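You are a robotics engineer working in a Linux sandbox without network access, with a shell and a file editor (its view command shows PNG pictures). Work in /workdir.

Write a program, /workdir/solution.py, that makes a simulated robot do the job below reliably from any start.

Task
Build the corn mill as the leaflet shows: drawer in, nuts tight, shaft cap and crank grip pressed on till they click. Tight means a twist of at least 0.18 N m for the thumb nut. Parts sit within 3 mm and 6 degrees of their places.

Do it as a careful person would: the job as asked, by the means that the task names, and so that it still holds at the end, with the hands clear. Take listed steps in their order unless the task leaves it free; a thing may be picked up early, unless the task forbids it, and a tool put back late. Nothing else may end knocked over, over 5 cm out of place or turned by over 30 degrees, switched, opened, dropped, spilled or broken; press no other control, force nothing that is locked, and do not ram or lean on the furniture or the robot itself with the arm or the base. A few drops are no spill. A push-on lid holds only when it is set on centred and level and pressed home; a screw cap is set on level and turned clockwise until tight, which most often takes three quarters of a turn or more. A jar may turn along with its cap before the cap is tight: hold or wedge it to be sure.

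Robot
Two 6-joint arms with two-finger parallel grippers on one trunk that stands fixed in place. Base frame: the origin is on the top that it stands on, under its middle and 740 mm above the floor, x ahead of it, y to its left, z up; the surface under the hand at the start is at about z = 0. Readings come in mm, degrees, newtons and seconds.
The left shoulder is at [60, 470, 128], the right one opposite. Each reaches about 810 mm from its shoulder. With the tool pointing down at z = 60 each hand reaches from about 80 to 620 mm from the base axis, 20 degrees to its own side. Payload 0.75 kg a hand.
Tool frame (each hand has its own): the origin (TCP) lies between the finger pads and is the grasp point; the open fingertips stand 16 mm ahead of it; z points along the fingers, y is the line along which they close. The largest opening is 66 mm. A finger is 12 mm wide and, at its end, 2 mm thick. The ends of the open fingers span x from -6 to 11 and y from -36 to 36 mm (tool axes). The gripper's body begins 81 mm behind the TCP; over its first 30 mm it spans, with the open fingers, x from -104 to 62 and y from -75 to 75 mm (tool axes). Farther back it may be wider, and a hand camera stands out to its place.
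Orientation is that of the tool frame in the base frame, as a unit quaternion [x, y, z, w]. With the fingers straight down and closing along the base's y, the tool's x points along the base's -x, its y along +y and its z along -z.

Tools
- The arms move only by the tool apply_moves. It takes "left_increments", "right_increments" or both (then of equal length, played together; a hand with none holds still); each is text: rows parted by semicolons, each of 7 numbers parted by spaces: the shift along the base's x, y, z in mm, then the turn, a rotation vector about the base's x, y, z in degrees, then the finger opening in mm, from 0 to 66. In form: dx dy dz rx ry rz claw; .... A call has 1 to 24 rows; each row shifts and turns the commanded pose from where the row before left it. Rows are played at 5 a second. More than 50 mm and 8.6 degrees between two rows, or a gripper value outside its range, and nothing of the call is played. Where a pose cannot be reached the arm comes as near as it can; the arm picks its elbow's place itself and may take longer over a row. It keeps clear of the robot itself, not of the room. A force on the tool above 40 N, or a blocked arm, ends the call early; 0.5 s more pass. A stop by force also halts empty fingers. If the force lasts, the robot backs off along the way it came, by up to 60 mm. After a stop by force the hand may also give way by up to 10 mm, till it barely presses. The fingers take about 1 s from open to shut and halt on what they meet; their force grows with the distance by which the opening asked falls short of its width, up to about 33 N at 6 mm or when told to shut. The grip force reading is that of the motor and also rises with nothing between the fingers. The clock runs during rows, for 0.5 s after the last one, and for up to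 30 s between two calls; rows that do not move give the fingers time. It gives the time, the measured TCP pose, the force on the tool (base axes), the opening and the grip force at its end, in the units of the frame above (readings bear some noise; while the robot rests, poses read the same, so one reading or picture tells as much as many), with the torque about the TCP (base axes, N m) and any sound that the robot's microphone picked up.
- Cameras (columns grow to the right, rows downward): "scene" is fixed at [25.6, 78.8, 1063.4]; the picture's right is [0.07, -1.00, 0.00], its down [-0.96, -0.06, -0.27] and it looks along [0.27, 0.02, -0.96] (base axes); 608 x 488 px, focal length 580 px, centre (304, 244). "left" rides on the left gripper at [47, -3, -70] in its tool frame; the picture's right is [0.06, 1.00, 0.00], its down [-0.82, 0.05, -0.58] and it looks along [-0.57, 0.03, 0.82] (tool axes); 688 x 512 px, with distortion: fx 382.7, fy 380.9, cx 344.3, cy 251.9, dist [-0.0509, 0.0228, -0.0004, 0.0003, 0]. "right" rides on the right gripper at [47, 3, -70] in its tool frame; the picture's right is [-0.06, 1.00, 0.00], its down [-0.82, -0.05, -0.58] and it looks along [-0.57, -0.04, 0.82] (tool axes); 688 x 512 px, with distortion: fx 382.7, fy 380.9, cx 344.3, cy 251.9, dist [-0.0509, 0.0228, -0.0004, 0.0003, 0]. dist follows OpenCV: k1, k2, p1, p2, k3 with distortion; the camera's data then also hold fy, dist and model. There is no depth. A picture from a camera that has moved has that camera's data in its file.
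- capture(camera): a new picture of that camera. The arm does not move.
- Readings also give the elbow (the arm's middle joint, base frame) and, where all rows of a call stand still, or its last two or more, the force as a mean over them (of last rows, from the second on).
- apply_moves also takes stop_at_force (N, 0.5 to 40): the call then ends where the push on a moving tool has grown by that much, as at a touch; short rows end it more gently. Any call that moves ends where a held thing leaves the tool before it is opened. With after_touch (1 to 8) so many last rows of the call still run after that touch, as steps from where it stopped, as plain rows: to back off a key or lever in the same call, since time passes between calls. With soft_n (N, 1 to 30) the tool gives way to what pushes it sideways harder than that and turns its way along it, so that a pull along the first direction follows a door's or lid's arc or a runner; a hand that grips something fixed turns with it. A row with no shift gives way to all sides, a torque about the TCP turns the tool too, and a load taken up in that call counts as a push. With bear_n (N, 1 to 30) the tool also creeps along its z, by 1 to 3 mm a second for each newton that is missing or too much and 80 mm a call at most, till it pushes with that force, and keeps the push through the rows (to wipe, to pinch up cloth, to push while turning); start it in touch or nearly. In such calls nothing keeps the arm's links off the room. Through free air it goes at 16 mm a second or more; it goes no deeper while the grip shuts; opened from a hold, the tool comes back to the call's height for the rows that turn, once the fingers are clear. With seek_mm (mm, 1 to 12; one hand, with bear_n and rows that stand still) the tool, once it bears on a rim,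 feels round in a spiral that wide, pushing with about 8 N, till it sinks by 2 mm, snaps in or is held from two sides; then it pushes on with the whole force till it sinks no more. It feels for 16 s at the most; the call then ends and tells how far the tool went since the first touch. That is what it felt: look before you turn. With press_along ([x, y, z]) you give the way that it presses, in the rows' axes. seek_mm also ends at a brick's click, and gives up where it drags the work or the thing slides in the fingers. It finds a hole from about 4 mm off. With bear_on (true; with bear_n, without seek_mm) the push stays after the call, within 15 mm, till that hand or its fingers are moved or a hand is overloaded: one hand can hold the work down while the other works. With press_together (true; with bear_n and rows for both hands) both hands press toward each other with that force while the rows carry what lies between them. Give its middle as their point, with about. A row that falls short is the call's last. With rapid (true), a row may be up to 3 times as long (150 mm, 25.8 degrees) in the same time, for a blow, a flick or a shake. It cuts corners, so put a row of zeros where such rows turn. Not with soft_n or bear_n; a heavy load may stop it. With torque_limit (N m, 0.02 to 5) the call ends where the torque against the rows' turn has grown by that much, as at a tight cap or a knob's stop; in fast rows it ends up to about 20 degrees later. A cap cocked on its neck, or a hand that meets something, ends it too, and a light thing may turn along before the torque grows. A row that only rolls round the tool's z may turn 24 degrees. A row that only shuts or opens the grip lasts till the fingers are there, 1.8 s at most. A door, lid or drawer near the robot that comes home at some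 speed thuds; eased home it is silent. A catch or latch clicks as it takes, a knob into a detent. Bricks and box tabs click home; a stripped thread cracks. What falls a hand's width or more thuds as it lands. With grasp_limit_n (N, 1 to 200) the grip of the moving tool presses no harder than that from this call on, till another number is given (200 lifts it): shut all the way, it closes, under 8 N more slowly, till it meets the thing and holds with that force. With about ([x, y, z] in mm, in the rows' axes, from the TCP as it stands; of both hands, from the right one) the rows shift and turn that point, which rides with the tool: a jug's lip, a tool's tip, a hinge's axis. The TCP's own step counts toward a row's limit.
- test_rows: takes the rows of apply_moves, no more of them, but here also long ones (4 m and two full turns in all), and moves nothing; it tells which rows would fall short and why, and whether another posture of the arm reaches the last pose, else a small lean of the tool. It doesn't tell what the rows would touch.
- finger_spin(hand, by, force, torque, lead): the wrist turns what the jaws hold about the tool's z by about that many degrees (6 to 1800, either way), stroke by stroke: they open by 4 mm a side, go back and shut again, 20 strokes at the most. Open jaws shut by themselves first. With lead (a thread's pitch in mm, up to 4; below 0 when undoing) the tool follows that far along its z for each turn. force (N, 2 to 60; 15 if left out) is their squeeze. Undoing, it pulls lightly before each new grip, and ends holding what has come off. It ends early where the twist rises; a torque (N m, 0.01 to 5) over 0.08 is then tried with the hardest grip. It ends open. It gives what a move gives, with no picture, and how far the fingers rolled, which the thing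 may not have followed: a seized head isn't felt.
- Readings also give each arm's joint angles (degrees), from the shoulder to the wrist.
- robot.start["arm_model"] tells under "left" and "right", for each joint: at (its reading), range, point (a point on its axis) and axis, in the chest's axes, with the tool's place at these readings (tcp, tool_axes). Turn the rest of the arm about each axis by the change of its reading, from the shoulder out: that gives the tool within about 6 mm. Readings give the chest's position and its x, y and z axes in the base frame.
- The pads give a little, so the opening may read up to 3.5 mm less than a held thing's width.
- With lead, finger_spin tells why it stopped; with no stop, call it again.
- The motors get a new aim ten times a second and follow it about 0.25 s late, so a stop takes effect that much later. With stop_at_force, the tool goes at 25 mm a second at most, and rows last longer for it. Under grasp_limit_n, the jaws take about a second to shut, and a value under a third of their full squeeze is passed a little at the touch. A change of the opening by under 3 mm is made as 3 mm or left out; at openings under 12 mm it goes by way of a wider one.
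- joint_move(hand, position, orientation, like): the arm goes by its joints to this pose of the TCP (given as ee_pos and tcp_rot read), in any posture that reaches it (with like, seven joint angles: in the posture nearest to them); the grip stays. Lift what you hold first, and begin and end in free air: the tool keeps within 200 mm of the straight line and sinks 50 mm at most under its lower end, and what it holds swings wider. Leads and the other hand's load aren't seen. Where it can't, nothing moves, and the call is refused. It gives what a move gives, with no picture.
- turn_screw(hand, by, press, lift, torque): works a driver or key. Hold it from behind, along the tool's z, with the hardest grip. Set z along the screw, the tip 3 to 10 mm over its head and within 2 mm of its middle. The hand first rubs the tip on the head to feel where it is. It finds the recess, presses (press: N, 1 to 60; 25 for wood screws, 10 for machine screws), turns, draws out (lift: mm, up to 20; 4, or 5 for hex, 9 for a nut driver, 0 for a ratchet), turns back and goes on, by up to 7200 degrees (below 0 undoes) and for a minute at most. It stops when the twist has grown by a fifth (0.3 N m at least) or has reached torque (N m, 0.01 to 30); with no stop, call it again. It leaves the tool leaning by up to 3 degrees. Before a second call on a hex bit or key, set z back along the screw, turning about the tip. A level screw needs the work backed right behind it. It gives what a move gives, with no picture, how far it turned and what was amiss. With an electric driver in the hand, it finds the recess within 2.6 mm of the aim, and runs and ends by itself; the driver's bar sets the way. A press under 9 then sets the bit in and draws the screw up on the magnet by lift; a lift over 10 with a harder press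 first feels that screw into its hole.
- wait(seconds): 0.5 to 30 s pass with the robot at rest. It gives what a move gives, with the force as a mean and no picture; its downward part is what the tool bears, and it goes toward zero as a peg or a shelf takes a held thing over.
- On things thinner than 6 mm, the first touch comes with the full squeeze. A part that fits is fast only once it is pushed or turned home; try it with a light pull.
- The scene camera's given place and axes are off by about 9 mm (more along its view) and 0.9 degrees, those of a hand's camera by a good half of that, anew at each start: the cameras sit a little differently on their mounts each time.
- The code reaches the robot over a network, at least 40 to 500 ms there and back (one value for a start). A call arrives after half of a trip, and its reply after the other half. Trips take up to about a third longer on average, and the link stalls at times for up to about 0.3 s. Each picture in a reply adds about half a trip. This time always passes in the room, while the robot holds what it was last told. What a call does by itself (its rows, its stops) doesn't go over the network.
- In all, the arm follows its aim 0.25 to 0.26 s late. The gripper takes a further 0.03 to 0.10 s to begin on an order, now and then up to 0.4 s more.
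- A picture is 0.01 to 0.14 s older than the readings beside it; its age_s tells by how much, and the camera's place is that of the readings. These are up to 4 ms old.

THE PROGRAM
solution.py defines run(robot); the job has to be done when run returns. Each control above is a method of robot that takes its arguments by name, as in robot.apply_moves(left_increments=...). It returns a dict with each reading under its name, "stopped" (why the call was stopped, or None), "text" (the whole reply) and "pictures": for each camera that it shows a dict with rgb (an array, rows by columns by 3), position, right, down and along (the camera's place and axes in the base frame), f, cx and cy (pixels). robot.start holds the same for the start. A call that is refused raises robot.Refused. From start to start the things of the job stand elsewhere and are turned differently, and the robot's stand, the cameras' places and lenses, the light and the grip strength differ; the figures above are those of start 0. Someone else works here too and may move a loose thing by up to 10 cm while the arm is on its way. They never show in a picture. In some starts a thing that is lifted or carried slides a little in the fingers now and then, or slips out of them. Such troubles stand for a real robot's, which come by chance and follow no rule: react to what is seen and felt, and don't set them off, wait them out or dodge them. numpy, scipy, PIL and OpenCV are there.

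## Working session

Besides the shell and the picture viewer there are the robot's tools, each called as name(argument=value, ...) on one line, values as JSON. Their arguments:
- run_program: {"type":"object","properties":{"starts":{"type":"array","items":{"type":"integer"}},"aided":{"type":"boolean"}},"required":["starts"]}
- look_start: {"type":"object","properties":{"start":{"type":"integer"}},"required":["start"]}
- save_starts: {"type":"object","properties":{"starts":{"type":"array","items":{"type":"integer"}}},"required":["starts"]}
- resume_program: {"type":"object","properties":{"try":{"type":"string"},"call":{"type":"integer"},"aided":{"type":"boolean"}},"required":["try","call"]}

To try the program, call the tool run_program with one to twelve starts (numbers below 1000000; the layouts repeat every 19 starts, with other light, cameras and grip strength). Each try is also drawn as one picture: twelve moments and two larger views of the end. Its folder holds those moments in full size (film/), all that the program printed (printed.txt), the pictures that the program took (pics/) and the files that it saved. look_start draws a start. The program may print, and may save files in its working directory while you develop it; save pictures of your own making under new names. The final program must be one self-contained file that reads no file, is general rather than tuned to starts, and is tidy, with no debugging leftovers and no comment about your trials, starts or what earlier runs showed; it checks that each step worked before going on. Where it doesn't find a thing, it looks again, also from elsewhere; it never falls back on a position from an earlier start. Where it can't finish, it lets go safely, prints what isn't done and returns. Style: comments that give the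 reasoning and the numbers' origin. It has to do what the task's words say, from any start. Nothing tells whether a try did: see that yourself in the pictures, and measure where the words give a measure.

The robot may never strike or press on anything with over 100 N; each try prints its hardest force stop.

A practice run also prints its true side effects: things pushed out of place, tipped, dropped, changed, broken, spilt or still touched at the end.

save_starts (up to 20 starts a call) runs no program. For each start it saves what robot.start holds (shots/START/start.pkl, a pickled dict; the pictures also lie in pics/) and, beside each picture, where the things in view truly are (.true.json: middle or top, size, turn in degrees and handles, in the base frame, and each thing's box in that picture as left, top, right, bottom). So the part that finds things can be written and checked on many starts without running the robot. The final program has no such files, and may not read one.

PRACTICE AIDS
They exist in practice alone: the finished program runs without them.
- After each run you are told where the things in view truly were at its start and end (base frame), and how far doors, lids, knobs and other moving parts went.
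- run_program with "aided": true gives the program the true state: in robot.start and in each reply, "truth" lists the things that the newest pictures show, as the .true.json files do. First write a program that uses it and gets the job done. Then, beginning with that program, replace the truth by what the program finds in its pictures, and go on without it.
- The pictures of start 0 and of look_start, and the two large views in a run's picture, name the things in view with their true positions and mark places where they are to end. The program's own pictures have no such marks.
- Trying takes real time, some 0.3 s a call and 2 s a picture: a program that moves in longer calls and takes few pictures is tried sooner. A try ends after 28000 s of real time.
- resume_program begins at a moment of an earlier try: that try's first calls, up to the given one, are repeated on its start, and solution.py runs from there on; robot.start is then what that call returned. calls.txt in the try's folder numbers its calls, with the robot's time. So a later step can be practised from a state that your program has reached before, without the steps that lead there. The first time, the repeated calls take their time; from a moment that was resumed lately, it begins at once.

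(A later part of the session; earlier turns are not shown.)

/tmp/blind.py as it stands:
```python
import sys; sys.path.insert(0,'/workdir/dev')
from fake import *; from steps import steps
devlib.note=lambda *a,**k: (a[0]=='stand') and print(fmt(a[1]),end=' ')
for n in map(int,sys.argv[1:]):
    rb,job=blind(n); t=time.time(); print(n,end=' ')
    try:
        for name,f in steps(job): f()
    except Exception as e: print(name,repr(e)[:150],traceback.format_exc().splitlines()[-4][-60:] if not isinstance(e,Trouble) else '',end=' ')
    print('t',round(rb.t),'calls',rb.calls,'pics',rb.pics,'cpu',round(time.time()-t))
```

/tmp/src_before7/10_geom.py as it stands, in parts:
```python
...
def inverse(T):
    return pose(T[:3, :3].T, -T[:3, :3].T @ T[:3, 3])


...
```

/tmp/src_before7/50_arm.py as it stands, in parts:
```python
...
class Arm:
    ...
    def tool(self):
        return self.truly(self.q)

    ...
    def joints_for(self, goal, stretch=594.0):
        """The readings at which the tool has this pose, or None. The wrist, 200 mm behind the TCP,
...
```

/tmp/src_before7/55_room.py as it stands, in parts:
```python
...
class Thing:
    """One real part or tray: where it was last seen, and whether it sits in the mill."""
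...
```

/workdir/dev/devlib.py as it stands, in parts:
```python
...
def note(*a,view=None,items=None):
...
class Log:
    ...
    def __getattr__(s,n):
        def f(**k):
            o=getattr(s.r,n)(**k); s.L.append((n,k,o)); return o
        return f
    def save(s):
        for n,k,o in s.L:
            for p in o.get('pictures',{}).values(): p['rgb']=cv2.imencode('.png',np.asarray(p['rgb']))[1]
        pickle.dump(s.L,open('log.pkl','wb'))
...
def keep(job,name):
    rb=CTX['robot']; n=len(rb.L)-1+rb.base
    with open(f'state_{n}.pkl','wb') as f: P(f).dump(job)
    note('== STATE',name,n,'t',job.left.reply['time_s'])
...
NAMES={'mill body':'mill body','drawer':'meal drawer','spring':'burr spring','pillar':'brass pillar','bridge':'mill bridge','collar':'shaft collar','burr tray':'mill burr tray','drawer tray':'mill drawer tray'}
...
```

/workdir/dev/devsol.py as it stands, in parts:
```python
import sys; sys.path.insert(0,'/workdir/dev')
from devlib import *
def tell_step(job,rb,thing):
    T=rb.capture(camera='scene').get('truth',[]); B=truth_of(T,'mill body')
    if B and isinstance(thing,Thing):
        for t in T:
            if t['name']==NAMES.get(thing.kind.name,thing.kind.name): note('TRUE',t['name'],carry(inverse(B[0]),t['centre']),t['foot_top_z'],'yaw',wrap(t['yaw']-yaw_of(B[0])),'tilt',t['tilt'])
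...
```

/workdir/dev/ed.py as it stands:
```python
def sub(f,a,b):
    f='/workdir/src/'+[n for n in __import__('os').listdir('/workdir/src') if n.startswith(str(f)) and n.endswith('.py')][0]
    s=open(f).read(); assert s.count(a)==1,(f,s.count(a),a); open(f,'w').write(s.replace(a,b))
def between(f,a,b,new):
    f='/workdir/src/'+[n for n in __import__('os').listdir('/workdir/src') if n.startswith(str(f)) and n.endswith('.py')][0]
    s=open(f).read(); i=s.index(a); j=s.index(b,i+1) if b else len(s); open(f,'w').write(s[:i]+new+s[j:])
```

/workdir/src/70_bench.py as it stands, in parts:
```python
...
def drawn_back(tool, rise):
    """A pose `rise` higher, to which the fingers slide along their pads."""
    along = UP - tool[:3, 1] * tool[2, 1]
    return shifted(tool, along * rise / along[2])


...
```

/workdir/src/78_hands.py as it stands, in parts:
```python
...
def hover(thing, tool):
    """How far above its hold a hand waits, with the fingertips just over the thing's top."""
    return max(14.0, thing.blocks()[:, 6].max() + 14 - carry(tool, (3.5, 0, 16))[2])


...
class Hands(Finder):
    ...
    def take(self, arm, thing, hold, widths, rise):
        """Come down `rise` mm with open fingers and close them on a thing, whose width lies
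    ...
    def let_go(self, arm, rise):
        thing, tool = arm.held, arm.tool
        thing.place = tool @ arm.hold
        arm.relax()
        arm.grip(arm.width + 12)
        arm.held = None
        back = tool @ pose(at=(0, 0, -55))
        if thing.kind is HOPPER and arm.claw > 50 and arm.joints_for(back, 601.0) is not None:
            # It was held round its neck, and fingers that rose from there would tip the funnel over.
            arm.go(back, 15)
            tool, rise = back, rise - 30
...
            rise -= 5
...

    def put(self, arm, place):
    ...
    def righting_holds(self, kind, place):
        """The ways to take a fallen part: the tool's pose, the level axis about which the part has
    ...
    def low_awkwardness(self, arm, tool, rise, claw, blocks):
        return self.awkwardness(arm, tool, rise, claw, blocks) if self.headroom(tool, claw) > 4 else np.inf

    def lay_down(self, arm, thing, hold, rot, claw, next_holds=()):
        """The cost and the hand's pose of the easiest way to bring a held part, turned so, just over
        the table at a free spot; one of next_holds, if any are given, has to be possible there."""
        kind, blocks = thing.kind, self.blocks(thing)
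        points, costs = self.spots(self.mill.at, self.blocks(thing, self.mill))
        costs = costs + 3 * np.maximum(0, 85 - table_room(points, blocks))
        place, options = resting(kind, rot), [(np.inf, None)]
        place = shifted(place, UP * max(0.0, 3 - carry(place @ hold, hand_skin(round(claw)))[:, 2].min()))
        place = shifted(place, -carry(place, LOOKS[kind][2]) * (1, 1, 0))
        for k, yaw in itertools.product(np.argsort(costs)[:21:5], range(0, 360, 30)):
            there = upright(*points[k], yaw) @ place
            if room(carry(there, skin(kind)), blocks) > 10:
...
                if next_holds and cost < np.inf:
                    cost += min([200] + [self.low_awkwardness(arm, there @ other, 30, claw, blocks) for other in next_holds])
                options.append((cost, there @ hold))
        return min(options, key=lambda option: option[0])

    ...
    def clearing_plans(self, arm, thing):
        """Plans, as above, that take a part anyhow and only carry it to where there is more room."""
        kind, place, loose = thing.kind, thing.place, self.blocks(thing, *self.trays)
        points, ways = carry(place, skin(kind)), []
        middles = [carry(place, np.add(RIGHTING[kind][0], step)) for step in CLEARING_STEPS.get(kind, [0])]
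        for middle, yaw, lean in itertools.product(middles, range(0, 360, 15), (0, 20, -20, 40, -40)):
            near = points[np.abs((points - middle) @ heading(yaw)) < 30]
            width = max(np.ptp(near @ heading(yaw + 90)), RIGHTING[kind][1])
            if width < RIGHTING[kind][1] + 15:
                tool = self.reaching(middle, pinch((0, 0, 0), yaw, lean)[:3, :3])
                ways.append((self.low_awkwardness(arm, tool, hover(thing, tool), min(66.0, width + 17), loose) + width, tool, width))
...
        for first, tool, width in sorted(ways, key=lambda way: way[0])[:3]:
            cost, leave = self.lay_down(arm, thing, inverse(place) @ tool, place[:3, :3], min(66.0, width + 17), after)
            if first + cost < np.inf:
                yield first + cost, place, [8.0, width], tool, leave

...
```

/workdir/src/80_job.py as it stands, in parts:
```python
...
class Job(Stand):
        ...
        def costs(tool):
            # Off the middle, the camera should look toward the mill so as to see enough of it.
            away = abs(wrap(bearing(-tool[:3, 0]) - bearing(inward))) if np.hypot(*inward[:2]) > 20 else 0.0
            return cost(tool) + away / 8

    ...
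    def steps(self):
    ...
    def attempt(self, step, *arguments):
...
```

```bash
cd /workdir/dev; cat > /tmp/e1.py <<'E'
import sys; sys.path.insert(0,'/workdir/dev')
from ed import *
sub(78,'''            tool, rise = back, rise - 30
        arm.go(drawn_back(tool, rise), 20)
''','''            tool, rise = back, rise - 30
        while rise > 0 and arm.joints_for(drawn_back(tool, rise), 601.0) is None:
            rise -= 5
        arm.go(drawn_back(tool, max(rise, 0)), 20)
''')
sub(78,'''                cost = self.low_awkwardness(arm, there @ hold, 50, claw, blocks) + costs[k] / 5''','''                cost = self.low_awkwardness(arm, there @ hold, hover(Thing(kind, there), there @ hold) + 10, claw, blocks) + costs[k] / 5''')
sub(78,'''        after = [] if thing.upright else [inverse(place) @ way[0] for way in self.righting_holds(kind, place) if way[2] > 30][:4]
''','''        leaning = [] if thing.upright else [way[0] for way in self.righting_holds(kind, place) if way[2] > 30 or not kind.round]
        after = [inverse(place) @ tool for tool in leaning[:4]]
''')
E
python3 /tmp/e1.py
cat > slips.py <<'E'
"""practice only: the real job, with fingers that open now and then during a carry"""
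from devsol import *
class Slippery(Log):
    def __init__(s,robot,seed,p,base=0): Log.__init__(s,robot,base); s.rng=np.random.default_rng(seed); s.p=p; s.job=None; s.left={}; s.last={}; s.fell=None
    def apply_moves(s,**k):
        for arm in s.job.arms if s.job else ():
            key=arm.hand+'_increments'
            if key not in k: continue
            if arm.held is None: s.left.pop(arm.hand,None); continue
            if arm.hand not in s.left:
                s.left[arm.hand]=s.rng.uniform(20,150) if s.rng.random()<s.p.get(arm.held.kind.name,s.p['']) and s.last.get(id(arm.held),0)<1 else 1e9
            rows=[r.split() for r in k[key].split(';')]; hit=False
            for r in rows:
                s.left[arm.hand]-=np.linalg.norm(np.array(r[:3],float))
                if s.left[arm.hand]<0: r[6]=f'{min(66,arm.width+9):.1f}'; hit=True
            if hit:
                s.left[arm.hand]=1e9; s.last[id(arm.held)]=s.last.get(id(arm.held),0)+1
                n=next(i for i,r in enumerate(rows) if float(r[6])>0); rows=rows[:n+3]
                Log.__getattr__(s,'apply_moves')(**{key:';'.join(' '.join(r) for r in rows)})
                Log.__getattr__(s,'wait')(seconds=1.0)
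                o=Log.__getattr__(s,'apply_moves')(**{key:'0 0 0 0 0 0 0'}); arm.take(o); arm.order=arm.q-arm.droop
                T=[t for t in Log.__getattr__(s,'capture')(camera='scene').get('truth',[])+Log.__getattr__(s,'capture')(camera=arm.hand).get('truth',[]) if t['name']==NAMES.get(arm.held.kind.name,arm.held.kind.name)]
                t=min(T,key=lambda t:np.hypot(*(np.array(t['centre'])-arm.tool[:3,3])[:2])) if T else None
                note('## DROP',arm.held.kind.name,arm.hand,arm.tool[:3,3].round(),*((np.array(t['centre']),'tilt',t['tilt']) if t else ('unseen',)))
                return o
        return Log.__getattr__(s,'apply_moves')(**k)
def run_slips(robot,seed,p,last=99):
    rb=Slippery(robot,seed,p); k=-1
    try:
        job=rb.job=Job(rb); rec=Job.recover
        def recover(self):
            rec(self)
            if any(t.place is None and t.haunt is not None for t in self.parts): keep(self,'lost')
        Job.recover=recover
        for k,(name,*step) in enumerate(job.steps()):
            if k<=last:
                note('## STEP',k,name); job.attempt(*step); tell_step(job,rb,step[-1] if k==16 else step[1] if len(step)>1 else None); keep(job,f'{k} {name}')
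        job.attempt(job.park); print('done')
    except Exception:
        s=traceback.format_exc(); note('EXC',s.splitlines()[-1]); open('exc.txt','w').write(s); print('step',k,s.splitlines()[-1][:150])
    Job.recover=rec; rb.save()
E
cat > ../solution.py <<'E'
import sys,os; sys.path.insert(0,'/workdir/dev')
from slips import *
def run(robot):
    n=int(os.getcwd().split('start')[-1])
    run_slips(robot,n,{'':.3,'hopper':.8,'drawer':.4,'bridge':.6,'shaft cap':.6,'burr shaft':.5})
E
cat blind.py; export OMP_NUM_THREADS=1; (timeout 500 python3 blind.py 4 > /tmp/o1.txt 2>&1 & timeout 500 python3 blind.py 10 > /tmp/o2.txt 2>&1; wait); tail -3 /tmp/o1.txt /tmp/o2.txt | cut -c1-300
```

```text
import sys; sys.path.insert(0,'/workdir/dev')
from fake import *
devlib.note=lambda *a,**k: (a[0]=='stand') and len(a)>2 and print('>'.join(fmt(x) for x in a[1:]).replace('.0',''),end=' ')
for n in map(int,sys.argv[1:]):
    rb,job=blind(n); t=time.time(); print(n,end=' ')
    try:
        for name,f,*a in job.steps()[1:int(os.environ.get('N',99))]: f(*a)
    except Exception as e: print(name,repr(e)[:150],traceback.format_exc().splitlines()[-4:-1] if not isinstance(e,Trouble) else '',end=' ')
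    print('t',round(rb.t),'calls',rb.calls,'pics',rb.pics,'cpu',round(time.time()-t),flush=True)tail: option used in invalid context -- 3
```

```bash
cd /workdir; tail -n 15 /tmp/o1.txt; echo ----; tail -n 15 /tmp/o2.txt; cat solution.py; ls runs | tail -n 20
```

```text
4 [435.9 -8.4]>[115.9 103.6] [351 21.4]>[263 45.4]>[119 109.4] [263 45.4]>[119 109.4] [135.1 102.3]>[119.1 110.3] t 1104 calls 652 pics 83 cpu 37
----
10 [352 -7.4]>[144 80.6] [223.4 47]>[143.4 87] t 1033 calls 618 pics 79 cpu 31
import sys,os; sys.path.insert(0,'/workdir/dev')
from slips import *
def run(robot):
    n=int(os.getcwd().split('start')[-1])
    run_slips(robot,n,{'':.3,'hopper':.8,'drawer':.4,'bridge':.6,'shaft cap':.6,'burr shaft':.5})
024_start34
024_start35
024_start36
025_start37
025_start38
025_start39
025_start40
025_start41
025_start42
025_start43
025_start44
026_start45
026_start46
026_start47
026_start48
026_start56
026_start58
026_start60
027_start61
027_start62
```

```bash
cd /workdir; cat dev/slips.py; cat dev/devsol.py; wc -l src/*
```

```text
"""practice only: the real job, with fingers that open now and then during a carry"""
from devsol import *
class Slippery(Log):
    def __init__(s,robot,seed,p,base=0): Log.__init__(s,robot,base); s.rng=np.random.default_rng(seed); s.p=p; s.job=None; s.left={}; s.last={}; s.fell=None
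    def apply_moves(s,**k):
        for arm in s.job.arms if s.job else ():
            key=arm.hand+'_increments'
            if key not in k: continue
            if arm.held is None: s.left.pop(arm.hand,None); continue
            if arm.hand not in s.left:
                s.left[arm.hand]=s.rng.uniform(20,150) if s.rng.random()<s.p.get(arm.held.kind.name,s.p['']) and s.last.get(id(arm.held),0)<1 else 1e9
            rows=[r.split() for r in k[key].split(';')]; hit=False
            for r in rows:
                s.left[arm.hand]-=np.linalg.norm(np.array(r[:3],float))
                if s.left[arm.hand]<0: r[6]=f'{min(66,arm.width+9):.1f}'; hit=True
            if hit:
                s.left[arm.hand]=1e9; s.last[id(arm.held)]=s.last.get(id(arm.held),0)+1
                n=next(i for i,r in enumerate(rows) if float(r[6])>0); rows=rows[:n+3]
                Log.__getattr__(s,'apply_moves')(**{key:';'.join(' '.join(r) for r in rows)})
                Log.__getattr__(s,'wait')(seconds=1.0)
                o=Log.__getattr__(s,'apply_moves')(**{key:'0 0 0 0 0 0 0'}); arm.take(o); arm.order=arm.q-arm.droop
                T=[t for t in Log.__getattr__(s,'capture')(camera='scene').get('truth',[])+Log.__getattr__(s,'capture')(camera=arm.hand).get('truth',[]) if t['name']==NAMES.get(arm.held.kind.name,arm.held.kind.name)]
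                t=min(T,key=lambda t:np.hypot(*(np.array(t['centre'])-arm.tool[:3,3])[:2])) if T else None
                note('## DROP',arm.held.kind.name,arm.hand,arm.tool[:3,3].round(),*((np.array(t['centre']),'tilt',t['tilt']) if t else ('unseen',)))
                return o
        return Log.__getattr__(s,'apply_moves')(**k)
def run_slips(robot,seed,p,last=99):
    rb=Slippery(robot,seed,p); k=-1
    try:
        job=rb.job=Job(rb); rec=Job.recover
        def recover(self):
            rec(self)
            if any(t.place is None and t.haunt is not None for t in self.parts): keep(self,'lost')
        Job.recover=recover
        for k,(name,*step) in enumerate(job.steps()):
            if k<=last:
                note('## STEP',k,name); job.attempt(*step); tell_step(job,rb,step[-1] if k==16 else step[1] if len(step)>1 else None); keep(job,f'{k} {name}')
        job.attempt(job.park); print('done')
    except Exception:
        s=traceback.format_exc(); note('EXC',s.splitlines()[-1]); open('exc.txt','w').write(s); print('step',k,s.splitlines()[-1][:150])
    Job.recover=rec; rb.save()
import sys; sys.path.insert(0,'/workdir/dev')
from devlib import *
def tell_step(job,rb,thing):
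    T=rb.capture(camera='scene').get('truth',[]); B=truth_of(T,'mill body')
    if B and isinstance(thing,Thing):
        for t in T:
            if t['name']==NAMES.get(thing.kind.name,thing.kind.name): note('TRUE',t['name'],carry(inverse(B[0]),t['centre']),t['foot_top_z'],'yaw',wrap(t['yaw']-yaw_of(B[0])),'tilt',t['tilt'])
def run_dev(robot,first=0,last=99,state=None,hook=None):
    if state: state=glob.glob('/workdir/runs/'+state.replace('/','*/'))[0]
    rb=Log(robot,int(state.split('_')[-1][:-4]) if state else 0); k=-1
    try:
        job=restore(state,rb) if state else Job(rb)
        if hook: hook(job,rb)
        for k,(name,*step) in enumerate(job.steps()):
            if first<=k<=last:
                note('## STEP',k,name); job.attempt(*step); tell_step(job,rb,step[-1] if k==16 else step[1] if len(step)>1 else None); keep(job,f'{k} {name}')
        print('done')
    except Exception:
        s=traceback.format_exc(); note('EXC',s.splitlines()[-1]); open('exc.txt','w').write(s); print('step',k,s.splitlines()[-1][:150])
    rb.save()
def exp(robot,state,f):
    base=int(state.split('_')[-1][:-4]); rb=Log(robot,base)
    try: f(restore(glob.glob('/workdir/runs/'+state.replace('/','*/'))[0],rb),rb)
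    except Exception:
        s=traceback.format_exc(); note('EXC',s.splitlines()[-1]); open('exc.txt','w').write(s); print(s[-500:])
    rb.save()
     8 src/00_head.txt
    87 src/10_geom.py
   160 src/20_solids.py
   234 src/30_view.py
   100 src/40_parts.py
   209 src/50_arm.py
   104 src/55_room.py
   108 src/60_survey.py
   126 src/70_bench.py
   177 src/72_look.py
   291 src/75_find.py
   289 src/78_hands.py
   137 src/79_stand.py
   429 src/80_job.py
    17 src/90_run.py
  2476 total
```

run_program(starts=[49,50,51,52,53,54], aided=true)

```text
start 49: the program ran to its end; ended at 3081 s after 1726 calls; force stops 0; side effects: none; picture: runs/028_start49/film.png
truly, at the start (base frame, mm): mill body middle [376.0, 150.0, 92.0], turned -122.0 degrees; meal drawer middle [430.0, 430.0, 29.0], turned -90.0 degrees; burr spring middle [260.0, -130.0, 11.0], turned -90.0 degrees; burr shaft middle [470.0, -130.0, 67.0], turned -90.0 degrees; ring burr middle [470.0, -192.0, 24.0], turned -90.0 degrees; hopper middle [267.0, 528.0, 32.0], turned -26.0 degrees; brass pillar middle [345.0, -65.0, 43.0], turned -90.0 degrees; brass pillar middle [405.0, -65.0, 43.0], turned -90.0 degrees; mill bridge middle [420.0, 320.0, 10.0], turned -90.0 degrees; shaft collar middle [470.0, -65.0, 15.0], turned -90.0 degrees; crank middle [363.0, -196.0, 16.0], turned -90.0 degrees; thumb nut middle [325.0, -130.0, 12.0], turned -90.0 degrees; thumb nut middle [390.0, -130.0, 12.0], turned -90.0 degrees; crank grip middle [270.0, -65.0, 23.0], turned -90.0 degrees; shaft cap middle [275.0, 330.0, 13.0], turned -90.0 degrees; mill burr tray middle [370.0, -130.0, 10.0], turned -90.0 degrees
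truly, at the end (base frame, mm): mill body middle [183.0, 108.0, 92.0], turned -31.0 degrees; meal drawer middle [174.0, 89.0, 38.0], turned -31.0 degrees; burr shaft middle [181.0, 105.0, 153.0], turned 29.0 degrees; hopper middle [180.0, 106.0, 118.0], turned 173.0 degrees; brass pillar middle [131.0, 135.0, 115.0], turned -20.0 degrees; brass pillar middle [232.0, 76.0, 115.0], turned 174.0 degrees; mill bridge middle [181.0, 105.0, 160.0], turned -121.0 degrees; shaft collar middle [181.0, 104.0, 177.0], turned -1.0 degrees; crank middle [199.0, 71.0, 199.0], turned 29.0 degrees; thumb nut middle [132.0, 135.0, 174.0], turned -49.0 degrees; thumb nut middle [232.0, 76.0, 174.0], turned 124.0 degrees; crank grip middle [68.0, 9.0, 20.0], turned 171.0 degrees; shaft cap middle [181.0, 103.0, 215.0], turned -135.0 degrees; mill drawer tray middle [370.0, 390.0, 6.0], turned -90.0 degrees; dishcloth middle [322.0, -471.0, 18.0], its own corners [[313.0, -383.0, 3.0], [255.0, -506.0, 1.0], [365.0, -566.0, 1.0], [408.0, -357.0, 1.0]], 29% lying open; corn mill leaflet middle [632.0, 407.0, 133.0], turned -90.0 degrees
step 15 devlib.Trouble: the right hand has no free way to [ 250. -350.  270.]

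start 50: the program ran to its end; ended at 1621 s after 846 calls; force stops 0; side effects: none; picture: runs/028_start50/film.png
truly, at the start (base frame, mm): mill body middle [368.0, 143.0, 92.0], turned 175.0 degrees; meal drawer middle [429.0, 430.0, 29.0], turned -90.0 degrees; burr spring middle [265.0, -145.0, 11.0], turned -86.0 degrees; burr shaft middle [475.0, -131.0, 67.0], turned -86.0 degrees; ring burr middle [479.0, -193.0, 24.0], turned -86.0 degrees; hopper middle [285.0, 435.0, 36.0], turned -90.0 degrees; brass pillar middle [346.0, -75.0, 43.0], turned -86.0 degrees; brass pillar middle [405.0, -71.0, 43.0], turned -86.0 degrees; mill bridge middle [420.0, 320.0, 10.0], turned -90.0 degrees; shaft collar middle [470.0, -66.0, 15.0], turned -86.0 degrees; crank middle [372.0, -204.0, 16.0], turned -86.0 degrees; thumb nut middle [330.0, -141.0, 12.0], turned -86.0 degrees; thumb nut middle [395.0, -136.0, 12.0], turned -86.0 degrees; crank grip middle [271.0, -80.0, 23.0], turned -86.0 degrees; shaft cap middle [275.0, 330.0, 13.0], turned -90.0 degrees; mill burr tray middle [375.0, -138.0, 10.0], turned -86.0 degrees
truly, at the end (base frame, mm): mill body middle [232.0, 155.0, 92.0], turned -167.0 degrees; burr shaft middle [229.0, 160.0, 153.0], turned -33.0 degrees; hopper middle [231.0, 159.0, 118.0], turned -46.0 degrees; brass pillar middle [288.0, 172.0, 115.0], turned -158.0 degrees; brass pillar middle [174.0, 144.0, 115.0], turned 36.0 degrees; mill bridge middle [229.0, 162.0, 189.0], turned -77.0 degrees; crank middle [372.0, -204.0, 16.0], turned -86.0 degrees; thumb nut middle [395.0, -137.0, 12.0], turned -86.0 degrees; crank grip middle [271.0, -80.0, 23.0], turned -86.0 degrees; shaft cap middle [275.0, 330.0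, 13.0], turned -90.0 degrees; mill drawer tray middle [370.0, 390.0, 6.0], turned -90.0 degrees; dishcloth middle [322.0, -471.0, 18.0], its own corners [[313.0, -383.0, 3.0], [255.0, -506.0, 1.0], [365.0, -566.0, 1.0], [408.0, -357.0, 1.0]], 29% lying open; mill burr tray middle [375.0, -138.0, 10.0], turned -86.0 degrees; corn mill leaflet middle [634.0, 402.0, 133.0], turned -90.0 degrees
step 9 devlib.Trouble: the right hand has no free way to [  12. -751.   50.]

start 51: the program ran to its end; ended at 3445 s after 1926 calls; force stops 0; side effects: none; picture: runs/028_start51/film.png
truly, at the start (base frame, mm): mill body middle [402.0, 126.0, 92.0], turned -34.0 degrees; meal drawer middle [429.0, 430.0, 29.0], turned -90.0 degrees; burr spring middle [258.0, -134.0, 11.0], turned -92.0 degrees; burr shaft middle [468.0, -141.0, 67.0], turned -92.0 degrees; ring burr middle [466.0, -203.0, 24.0], turned -92.0 degrees; hopper middle [269.0, 438.0, 36.0], turned 12.0 degrees; brass pillar middle [345.0, -72.0, 43.0], turned -92.0 degrees; brass pillar middle [405.0, -74.0, 43.0], turned -92.0 degrees; mill bridge middle [420.0, 320.0, 10.0], turned -90.0 degrees; shaft collar middle [470.0, -76.0, 15.0], turned -92.0 degrees; crank middle [359.0, -204.0, 16.0], turned -92.0 degrees; thumb nut middle [323.0, -136.0, 12.0], turned -92.0 degrees; thumb nut middle [388.0, -139.0, 12.0], turned -92.0 degrees; crank grip middle [270.0, -70.0, 23.0], turned -92.0 degrees; shaft cap middle [275.0, 330.0, 13.0], turned -90.0 degrees; mill burr tray middle [368.0, -138.0, 10.0], turned -92.0 degrees
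truly, at the end (base frame, mm): mill body middle [255.0, 157.0, 92.0], turned -63.0 degrees; meal drawer middle [236.0, 148.0, 38.0], turned -63.0 degrees; burr shaft middle [253.0, 156.0, 153.0], turned -33.0 degrees; ring burr middle [253.0, 155.0, 96.0], turned -13.0 degrees; hopper middle [252.0, 155.0, 118.0], turned -143.0 degrees; brass pillar middle [227.0, 208.0, 115.0], turned -42.0 degrees; mill bridge middle [252.0, 156.0, 160.0], turned -154.0 degrees; shaft collar middle [253.0, 156.0, 177.0], turned -19.0 degrees; crank middle [85.0, -30.0, 12.0], turned -41.0 degrees; thumb nut middle [279.0, 104.0, 174.0], turned 98.0 degrees; thumb nut middle [226.0, 207.0, 174.0], turned -51.0 degrees; crank grip middle [269.0, -72.0, 23.0], turned -92.0 degrees; shaft cap middle [275.0, 330.0, 13.0], turned -90.0 degrees; dishcloth middle [322.0, -471.0, 18.0], its own corners [[313.0, -383.0, 3.0], [255.0, -506.0, 1.0], [365.0, -566.0, 1.0], [408.0, -357.0, 1.0]], 29% lying open; mill drawer tray middle [370.0, 390.0, 6.0], turned -90.0 degrees; mill burr tray middle [367.0, -140.0, 10.0], turned -92.0 degrees
step 13 devlib.Trouble: not found on the table: crank

start 52: the program ran to its end; ended at 1441 s after 913 calls; force stops 0; side effects: none; picture: runs/028_start52/film.png
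truly, at the start (base frame, mm): mill body middle [435.0, 102.0, 92.0], turned 2.0 degrees; meal drawer middle [429.0, 430.0, 29.0], turned -90.0 degrees; burr spring middle [259.0, -118.0, 11.0], turned -91.0 degrees; burr shaft middle [469.0, -121.0, 67.0], turned -91.0 degrees; ring burr middle [468.0, -183.0, 24.0], turned -91.0 degrees; hopper middle [263.0, 455.0, 36.0], turned 50.0 degrees; brass pillar middle [345.0, -55.0, 43.0], turned -91.0 degrees; brass pillar middle [405.0, -55.0, 43.0], turned -91.0 degrees; mill bridge middle [420.0, 320.0, 10.0], turned -90.0 degrees; shaft collar middle [470.0, -56.0, 15.0], turned -91.0 degrees; crank middle [361.0, -186.0, 16.0], turned -91.0 degrees; thumb nut middle [324.0, -119.0, 12.0], turned -91.0 degrees; thumb nut middle [389.0, -120.0, 12.0], turned -91.0 degrees; crank grip middle [270.0, -54.0, 23.0], turned -91.0 degrees; shaft cap middle [275.0, 330.0, 13.0], turned -90.0 degrees; mill burr tray middle [369.0, -120.0, 10.0], turned -91.0 degrees
truly, at the end (base frame, mm): mill body middle [205.0, 184.0, 92.0], turned -29.0 degrees; meal drawer middle [194.0, 167.0, 38.0], turned -29.0 degrees; burr shaft middle [203.0, 182.0, 153.0], turned -69.0 degrees; ring burr middle [204.0, 183.0, 96.0], turned -27.0 degrees; hopper middle [204.0, 182.0, 118.0], turned 127.0 degrees; brass pillar middle [153.0, 210.0, 115.0], turned -23.0 degrees; brass pillar middle [254.0, 154.0, 115.0], turned 180.0 degrees; mill bridge middle [204.0, 182.0, 160.0], turned -119.0 degrees; shaft collar middle [470.0, -57.0, 15.0], turned -91.0 degrees; crank middle [357.0, -189.0, 16.0], turned -94.0 degrees; thumb nut middle [316.0, -117.0, 16.0], turned -83.0 degrees; thumb nut middle [254.0, 153.0, 180.0], turned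 43.0 degrees; crank grip middle [270.0, -54.0, 23.0], turned -91.0 degrees; shaft cap middle [275.0, 330.0, 13.0], turned -90.0 degrees; dishcloth middle [323.0, -470.0, 18.0], its own corners [[313.0, -383.0, 3.0], [255.0, -506.0, 1.0], [365.0, -566.0, 1.0], [408.0, -356.0, 1.0]], 29% lying open; mill drawer tray middle [370.0, 390.0, 6.0], turned -90.0 degrees
step 10 devlib.Trouble: the fingers did not close on the thumb nut

start 53: the program ran to its end; ended at 2650 s after 1515 calls; force stops 1, the hardest at 40 N; side effects: none; picture: runs/028_start53/film.png
truly, at the start (base frame, mm): mill body middle [351.0, 164.0, 92.0], turned 18.0 degrees; meal drawer middle [429.0, 430.0, 29.0], turned -90.0 degrees; burr spring middle [265.0, -137.0, 11.0], turned -88.0 degrees; burr shaft middle [475.0, -131.0, 67.0], turned -88.0 degrees; ring burr middle [477.0, -193.0, 24.0], turned -88.0 degrees; hopper middle [256.0, 432.0, 36.0], turned -64.0 degrees; brass pillar middle [348.0, -69.0, 43.0], turned -88.0 degrees; brass pillar middle [408.0, -68.0, 43.0], turned -88.0 degrees; mill bridge middle [420.0, 320.0, 10.0], turned -90.0 degrees; shaft collar middle [473.0, -66.0, 15.0], turned -88.0 degrees; crank middle [369.0, -200.0, 16.0], turned -88.0 degrees; thumb nut middle [330.0, -135.0, 12.0], turned -88.0 degrees; thumb nut middle [395.0, -133.0, 12.0], turned -88.0 degrees; crank grip middle [273.0, -72.0, 23.0], turned -88.0 degrees; shaft cap middle [275.0, 330.0, 13.0], turned -90.0 degrees; mill burr tray middle [375.0, -134.0, 10.0], turned -88.0 degrees
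truly, at the end (base frame, mm): mill body middle [196.0, 192.0, 92.0], turned -5.0 degrees; meal drawer middle [193.0, 171.0, 38.0], turned -5.0 degrees; burr shaft middle [195.0, 189.0, 153.0], turned -5.0 degrees; hopper middle [195.0, 190.0, 118.0], turned -27.0 degrees; brass pillar middle [138.0, 193.0, 115.0], turned -11.0 degrees; brass pillar middle [253.0, 184.0, 115.0], turned -163.0 degrees; mill bridge middle [195.0, 190.0, 160.0], turned -95.0 degrees; shaft collar middle [195.0, 189.0, 177.0], turned -138.0 degrees; crank middle [226.0, 167.0, 199.0], turned 55.0 degrees; thumb nut middle [138.0, 194.0, 174.0], turned -38.0 degrees; thumb nut middle [253.0, 184.0, 174.0], turned 150.0 degrees; crank grip middle [260.0, 143.0, 212.0], turned -44.0 degrees; shaft cap middle [196.0, 189.0, 215.0], turned -122.0 degrees; mill drawer tray middle [370.0, 390.0, 6.0], turned -90.0 degrees; dishcloth middle [323.0, -470.0, 18.0], its own corners [[313.0, -383.0, 3.0], [255.0, -506.0, 1.0], [365.0, -566.0, 1.0], [408.0, -356.0, 1.0]], 29% lying open; mill burr tray middle [375.0, -133.0, 10.0], turned -88.0 degrees
done

start 54: the program ran to its end; ended at 687 s after 355 calls; force stops 3, the hardest at 40 N; side effects: mill spring is still touched; mill base is still touched; picture: runs/028_start54/film.png
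truly, at the start (base frame, mm): mill body middle [356.0, 119.0, 92.0], turned 108.0 degrees; meal drawer middle [425.0, 442.0, 29.0], turned -90.0 degrees; burr spring middle [265.0, -133.0, 11.0], turned -87.0 degrees; burr shaft middle [474.0, -121.0, 67.0], turned -87.0 degrees; ring burr middle [478.0, -183.0, 24.0], turned -87.0 degrees; hopper middle [281.0, 447.0, 36.0], turned -90.0 degrees; brass pillar middle [346.0, -63.0, 43.0], turned -87.0 degrees; brass pillar middle [406.0, -60.0, 43.0], turned -87.0 degrees; mill bridge middle [416.0, 332.0, 10.0], turned -90.0 degrees; shaft collar middle [471.0, -56.0, 15.0], turned -87.0 degrees; crank middle [371.0, -193.0, 16.0], turned -87.0 degrees; thumb nut middle [330.0, -129.0, 12.0], turned -87.0 degrees; thumb nut middle [395.0, -126.0, 12.0], turned -87.0 degrees; crank grip middle [271.0, -68.0, 23.0], turned -87.0 degrees; shaft cap middle [271.0, 342.0, 13.0], turned -90.0 degrees; mill burr tray middle [375.0, -127.0, 10.0], turned -87.0 degrees
truly, at the end (base frame, mm): mill body middle [218.0, 164.0, 92.0], turned 178.0 degrees; burr spring middle [117.0, -57.0, 46.0], turned 155.0 degrees; burr shaft middle [474.0, -121.0, 67.0], turned -87.0 degrees; ring burr middle [478.0, -183.0, 24.0], turned -87.0 degrees; hopper middle [281.0, 447.0, 36.0], turned -90.0 degrees; brass pillar middle [346.0, -63.0, 43.0], turned -87.0 degrees; brass pillar middle [406.0, -60.0, 43.0], turned -87.0 degrees; mill bridge middle [416.0, 332.0, 10.0], turned -90.0 degrees; shaft collar middle [471.0, -56.0, 15.0], turned -87.0 degrees; crank middle [371.0, -193.0, 16.0], turned -87.0 degrees; thumb nut middle [330.0, -129.0, 12.0], turned -87.0 degrees; thumb nut middle [395.0, -126.0, 12.0], turned -87.0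 degrees; crank grip middle [271.0, -68.0, 23.0], turned -87.0 degrees; shaft cap middle [271.0, 342.0, 13.0], turned -90.0 degrees; mill burr tray middle [375.0, -127.0, 10.0], turned -87.0 degrees; mill drawer tray middle [366.0, 402.0, 6.0], turned -90.0 degrees
step 3 devlib.Trouble: the right hand was stopped: stopped in row 3 (right hand): the force on the tool passed its limit at 40 N (the readings are from after
```

```bash
cd /workdir; for s in 49 50 51 52 53 54; do echo "== $s"; grep "DROP\|TROUBLE\|righting\|EXC" runs/028_start$s/notes.txt | cut -c1-170; done
```

```text
== 49
95 ## DROP drawer left [376.0 453.0 146.0] [422.0 424.0 29.0] tilt 0
95 TROUBLE the drawer slipped out of the left hand
186 TROUBLE the spring is no longer where it was
263 ## DROP burr shaft right [426.0 -111.0 223.0] [469.0 -131.0 67.0] tilt 0
263 TROUBLE the burr shaft slipped out of the right hand
368 ## DROP ring burr right [386.0 -140.0 131.0] [452.0 -186.0 24.0] tilt 0
368 TROUBLE the ring burr slipped out of the right hand
456 ## DROP hopper left [298.0 546.0 268.0] [298.0 540.0 32.0] tilt 0
456 TROUBLE the hopper slipped out of the left hand
538 ## DROP pillar right [402.0 -61.0 104.0] [405.0 -66.0 43.0] tilt 0
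538 TROUBLE the pillar slipped out of the right hand
684 ## DROP bridge left [418.0 325.0 118.0] [416.0 320.0 10.0] tilt 0
684 TROUBLE the bridge slipped out of the left hand
874 TROUBLE the mill is not where it was
1094 ## DROP collar right [467.0 -61.0 49.0] [469.0 -67.0 15.0] tilt 0
1094 TROUBLE the collar slipped out of the right hand
1175 ## DROP crank right [251.0 -124.0 56.0] [311.0 -179.0 16.0] tilt 0
1175 TROUBLE the crank slipped out of the right hand
1279 ## DROP shaft cap left [268.0 331.0 185.0] [273.0 330.0 13.0] tilt 0
1279 TROUBLE the shaft cap slipped out of the left hand
1357 ## DROP crank grip left [105.0 -38.0 156.0] [68.0 9.0 20.0] tilt 140
1357 TROUBLE the crank grip slipped out of the left hand
1524 TROUBLE not found on the table: crank grip
1702 TROUBLE not found on the table: crank grip
1726 TROUBLE the right hand has no free way to [ 250. -350.  270.]
1726 TROUBLE the right hand has no free way to [ 250. -350.  270.]
1726 TROUBLE the right hand has no free way to [ 250. -350.  270.]
1726 EXC devlib.Trouble: the right hand has no free way to [ 250. -350.  270.]
== 50
165 TROUBLE the spring is no longer where it was
265 ## DROP burr shaft left [119.0 -2.0 248.0] [106.0 114.0 9.0] tilt 96
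265 TROUBLE the burr shaft slipped out of the left hand
273 righting burr shaft left 54.31 [8.0, np.float64(10.082432768778844)] [95.7 20.0 20.0 95.7]
314 righting burr shaft right 56.63 [9.8] [95.2 43.0 52.2 0.0]
396 ## DROP ring burr right [402.0 -157.0 162.0] [449.0 -193.0 24.0] tilt 0
396 TROUBLE the ring burr slipped out of the right hand
489 ## DROP hopper left [328.0 435.0 131.0] [286.0 435.0 36.0] tilt 0
489 TROUBLE the hopper slipped out of the left hand
616 ## DROP pillar right [261.0 -46.0 142.0] [332.0 -69.0 43.0] tilt 0
616 TROUBLE the pillar slipped out of the right hand
732 TROUBLE the bridge sticks above its seat
746 ## DROP bridge left [236.0 157.0 246.0] [229.0 162.0 189.0] tilt 10
746 TROUBLE the bridge slipped out of the left hand
846 righting bridge right 18.74 [12.0] [23.4 0.0 23.4 0.0]
846 TROUBLE the right hand has no free way to [  12. -751.   50.]
846 righting bridge right 18.74 [12.0] [23.4 0.0 23.4 0.0]
846 TROUBLE the right hand has no free way to [  12. -751.   50.]
846 righting bridge right 18.74 [12.0] [23.4 0.0 23.4 0.0]
846 TROUBLE the right hand has no free way to [  12. -751.   50.]
846 righting bridge right 18.74 [12.0] [23.4 0.0 23.4 0.0]
846 TROUBLE the right hand has no free way to [  12. -751.   50.]
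846 EXC devlib.Trouble: the right hand has no free way to [  12. -751.   50.]
== 51
186 ## DROP spring left [119.0 0.0 124.0] [112.0 23.0 8.0] tilt 90
186 TROUBLE the spring slipped out of the left hand
194 righting spring right 64.55 [15.6] [90.0 43.0 40.0 7.0]
227 righting spring right 64.95 [15.6] [90.0 43.0 40.0 7.0]
240 TROUBLE the fingers closed to 0.0 mm on the spring
342 ## DROP burr shaft left [117.0 -3.0 235.0] [117.0 2.0 63.0] tilt 0
342 TROUBLE the burr shaft slipped out of the left hand
432 ## DROP ring burr left [120.0 7.0 226.0] [124.0 43.0 20.0] tilt 0
432 TROUBLE the ring burr slipped out of the left hand
551 ## DROP pillar right [406.0 -72.0 190.0] [405.0 -74.0 43.0] tilt 0
551 TROUBLE the pillar slipped out of the right hand
680 ## DROP bridge left [419.0 322.0 45.0] [418.0 321.0 10.0] tilt 0
680 TROUBLE the bridge slipped out of the left hand
735 TROUBLE the bridge sticks above its seat
794 ## DROP thumb nut right [320.0 -141.0 82.0] [321.0 -141.0 12.0] tilt 0
794 TROUBLE the thumb nut slipped out of the right hand
1202 ## DROP crank left [117.0 -5.0 198.0] [85.0 -30.0 12.0] tilt 0
1202 TROUBLE the crank slipped out of the left hand
1348 TROUBLE not found on the table: crank
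1495 TROUBLE not found on the table: crank
1648 TROUBLE not found on the table: crank
1795 TROUBLE not found on the table: crank
1926 TROUBLE not found on the table: crank
1926 EXC devlib.Trouble: not found on the table: crank
== 52
186 TROUBLE the spring is no longer where it was
245 ## DROP burr shaft right [465.0 -120.0 228.0] [464.0 -124.0 67.0] tilt 0
245 TROUBLE the burr shaft slipped out of the right hand
268 TROUBLE the burr shaft slipped out of the right hand
345 ## DROP ring burr right [336.0 -109.0 119.0] [417.0 -156.0 24.0] tilt 0
345 TROUBLE the ring burr slipped out of the right hand
366 TROUBLE the ring burr slipped out of the right hand
448 ## DROP hopper left [296.0 452.0 274.0] [292.0 456.0 36.0] tilt 0
448 TROUBLE the hopper slipped out of the left hand
539 TROUBLE the pillar slipped out of the right hand
623 ## DROP pillar right [278.0 -32.0 144.0] [345.0 -55.0 43.0] tilt 0
623 TROUBLE the pillar slipped out of the right hand
765 ## DROP thumb nut left [117.0 2.0 209.0] [162.0 -5.0 8.0] tilt 180
765 TROUBLE the thumb nut slipped out of the left hand
852 TROUBLE the fingers did not close on the thumb nut
861 TROUBLE the mill is not where it was
886 TROUBLE the fingers did not close on the thumb nut
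899 TROUBLE the fingers did not close on the thumb nut
913 TROUBLE the fingers did not close on the thumb nut
913 EXC devlib.Trouble: the fingers did not close on the thumb nut
== 53
120 ## DROP drawer left [379.0 448.0 235.0] [427.0 432.0 29.0] tilt 0
120 TROUBLE the drawer slipped out of the left hand
224 ## DROP spring left [122.0 1.0 151.0] [118.0 6.0 8.0] tilt 90
224 TROUBLE the spring slipped out of the left hand
236 righting spring right 62.27 [15.6] [90.8 35.0 53.0 2.8]
273 righting spring right 61.62 [15.6] [89.4 35.0 53.0 1.4]
380 ## DROP burr shaft left [121.0 -6.0 239.0] [125.0 8.0 63.0] tilt 0
380 TROUBLE the burr shaft slipped out of the left hand
469 ## DROP ring burr left [120.0 9.0 223.0] [134.0 76.0 24.0] tilt 90
469 TROUBLE the ring burr slipped out of the left hand
481 righting ring burr right 73.85 [47.6] [90.0 35.0 47.0 8.0]
582 ## DROP hopper left [291.0 432.0 250.0] [276.0 436.0 36.0] tilt 0
582 TROUBLE the hopper slipped out of the left hand
594 TROUBLE the hopper is no longer where it was
677 ## DROP pillar right [406.0 -66.0 104.0] [408.0 -68.0 43.0] tilt 0
677 TROUBLE the pillar slipped out of the right hand
1030 ## DROP thumb nut right [196.0 -50.0 86.0] [247.0 -85.0 12.0] tilt 180
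1030 TROUBLE the thumb nut slipped out of the right hand
1264 ## DROP collar left [123.0 4.0 210.0] unseen
1264 TROUBLE the collar slipped out of the left hand
1409 TROUBLE the fingers closed to 15.1 mm on the crank grip
1417 righting crank grip right 68.73 [30.0] [90.0 25.0 53.0 12.0]
== 54
156 ## DROP drawer left [375.0 423.0 133.0] [422.0 442.0 29.0] tilt 0
156 TROUBLE the drawer slipped out of the left hand
241 TROUBLE the spring is no longer where it was
249 righting spring right 51.47 [8.0, np.float64(17.336251478971718)] [90.0 0.0 0.0 90.0]
251 TROUBLE the spring is no longer where it lay
298 ## DROP spring left [120.0 -6.0 138.0] [139.0 13.0 8.0] tilt 90
298 TROUBLE the spring slipped out of the left hand
309 righting spring right 96.24 [15.6] [90.0 25.0 40.0 25.0]
339 righting spring right 67.17 [15.6] [90.0 43.0 40.0 7.0]
351 TROUBLE the right hand was stopped: stopped in row 24 (right hand): the force on the tool passed its limit at 40 N (th
353 TROUBLE the right hand was stopped: stopped in row 3 (right hand): the force on the tool passed its limit at 40 N (the
355 TROUBLE the right hand was stopped: stopped in row 3 (right hand): the force on the tool passed its limit at 40 N (the
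355 EXC devlib.Trouble: the right hand was stopped: stopped in row 3 (right hand): the force on the tool passed its li
```

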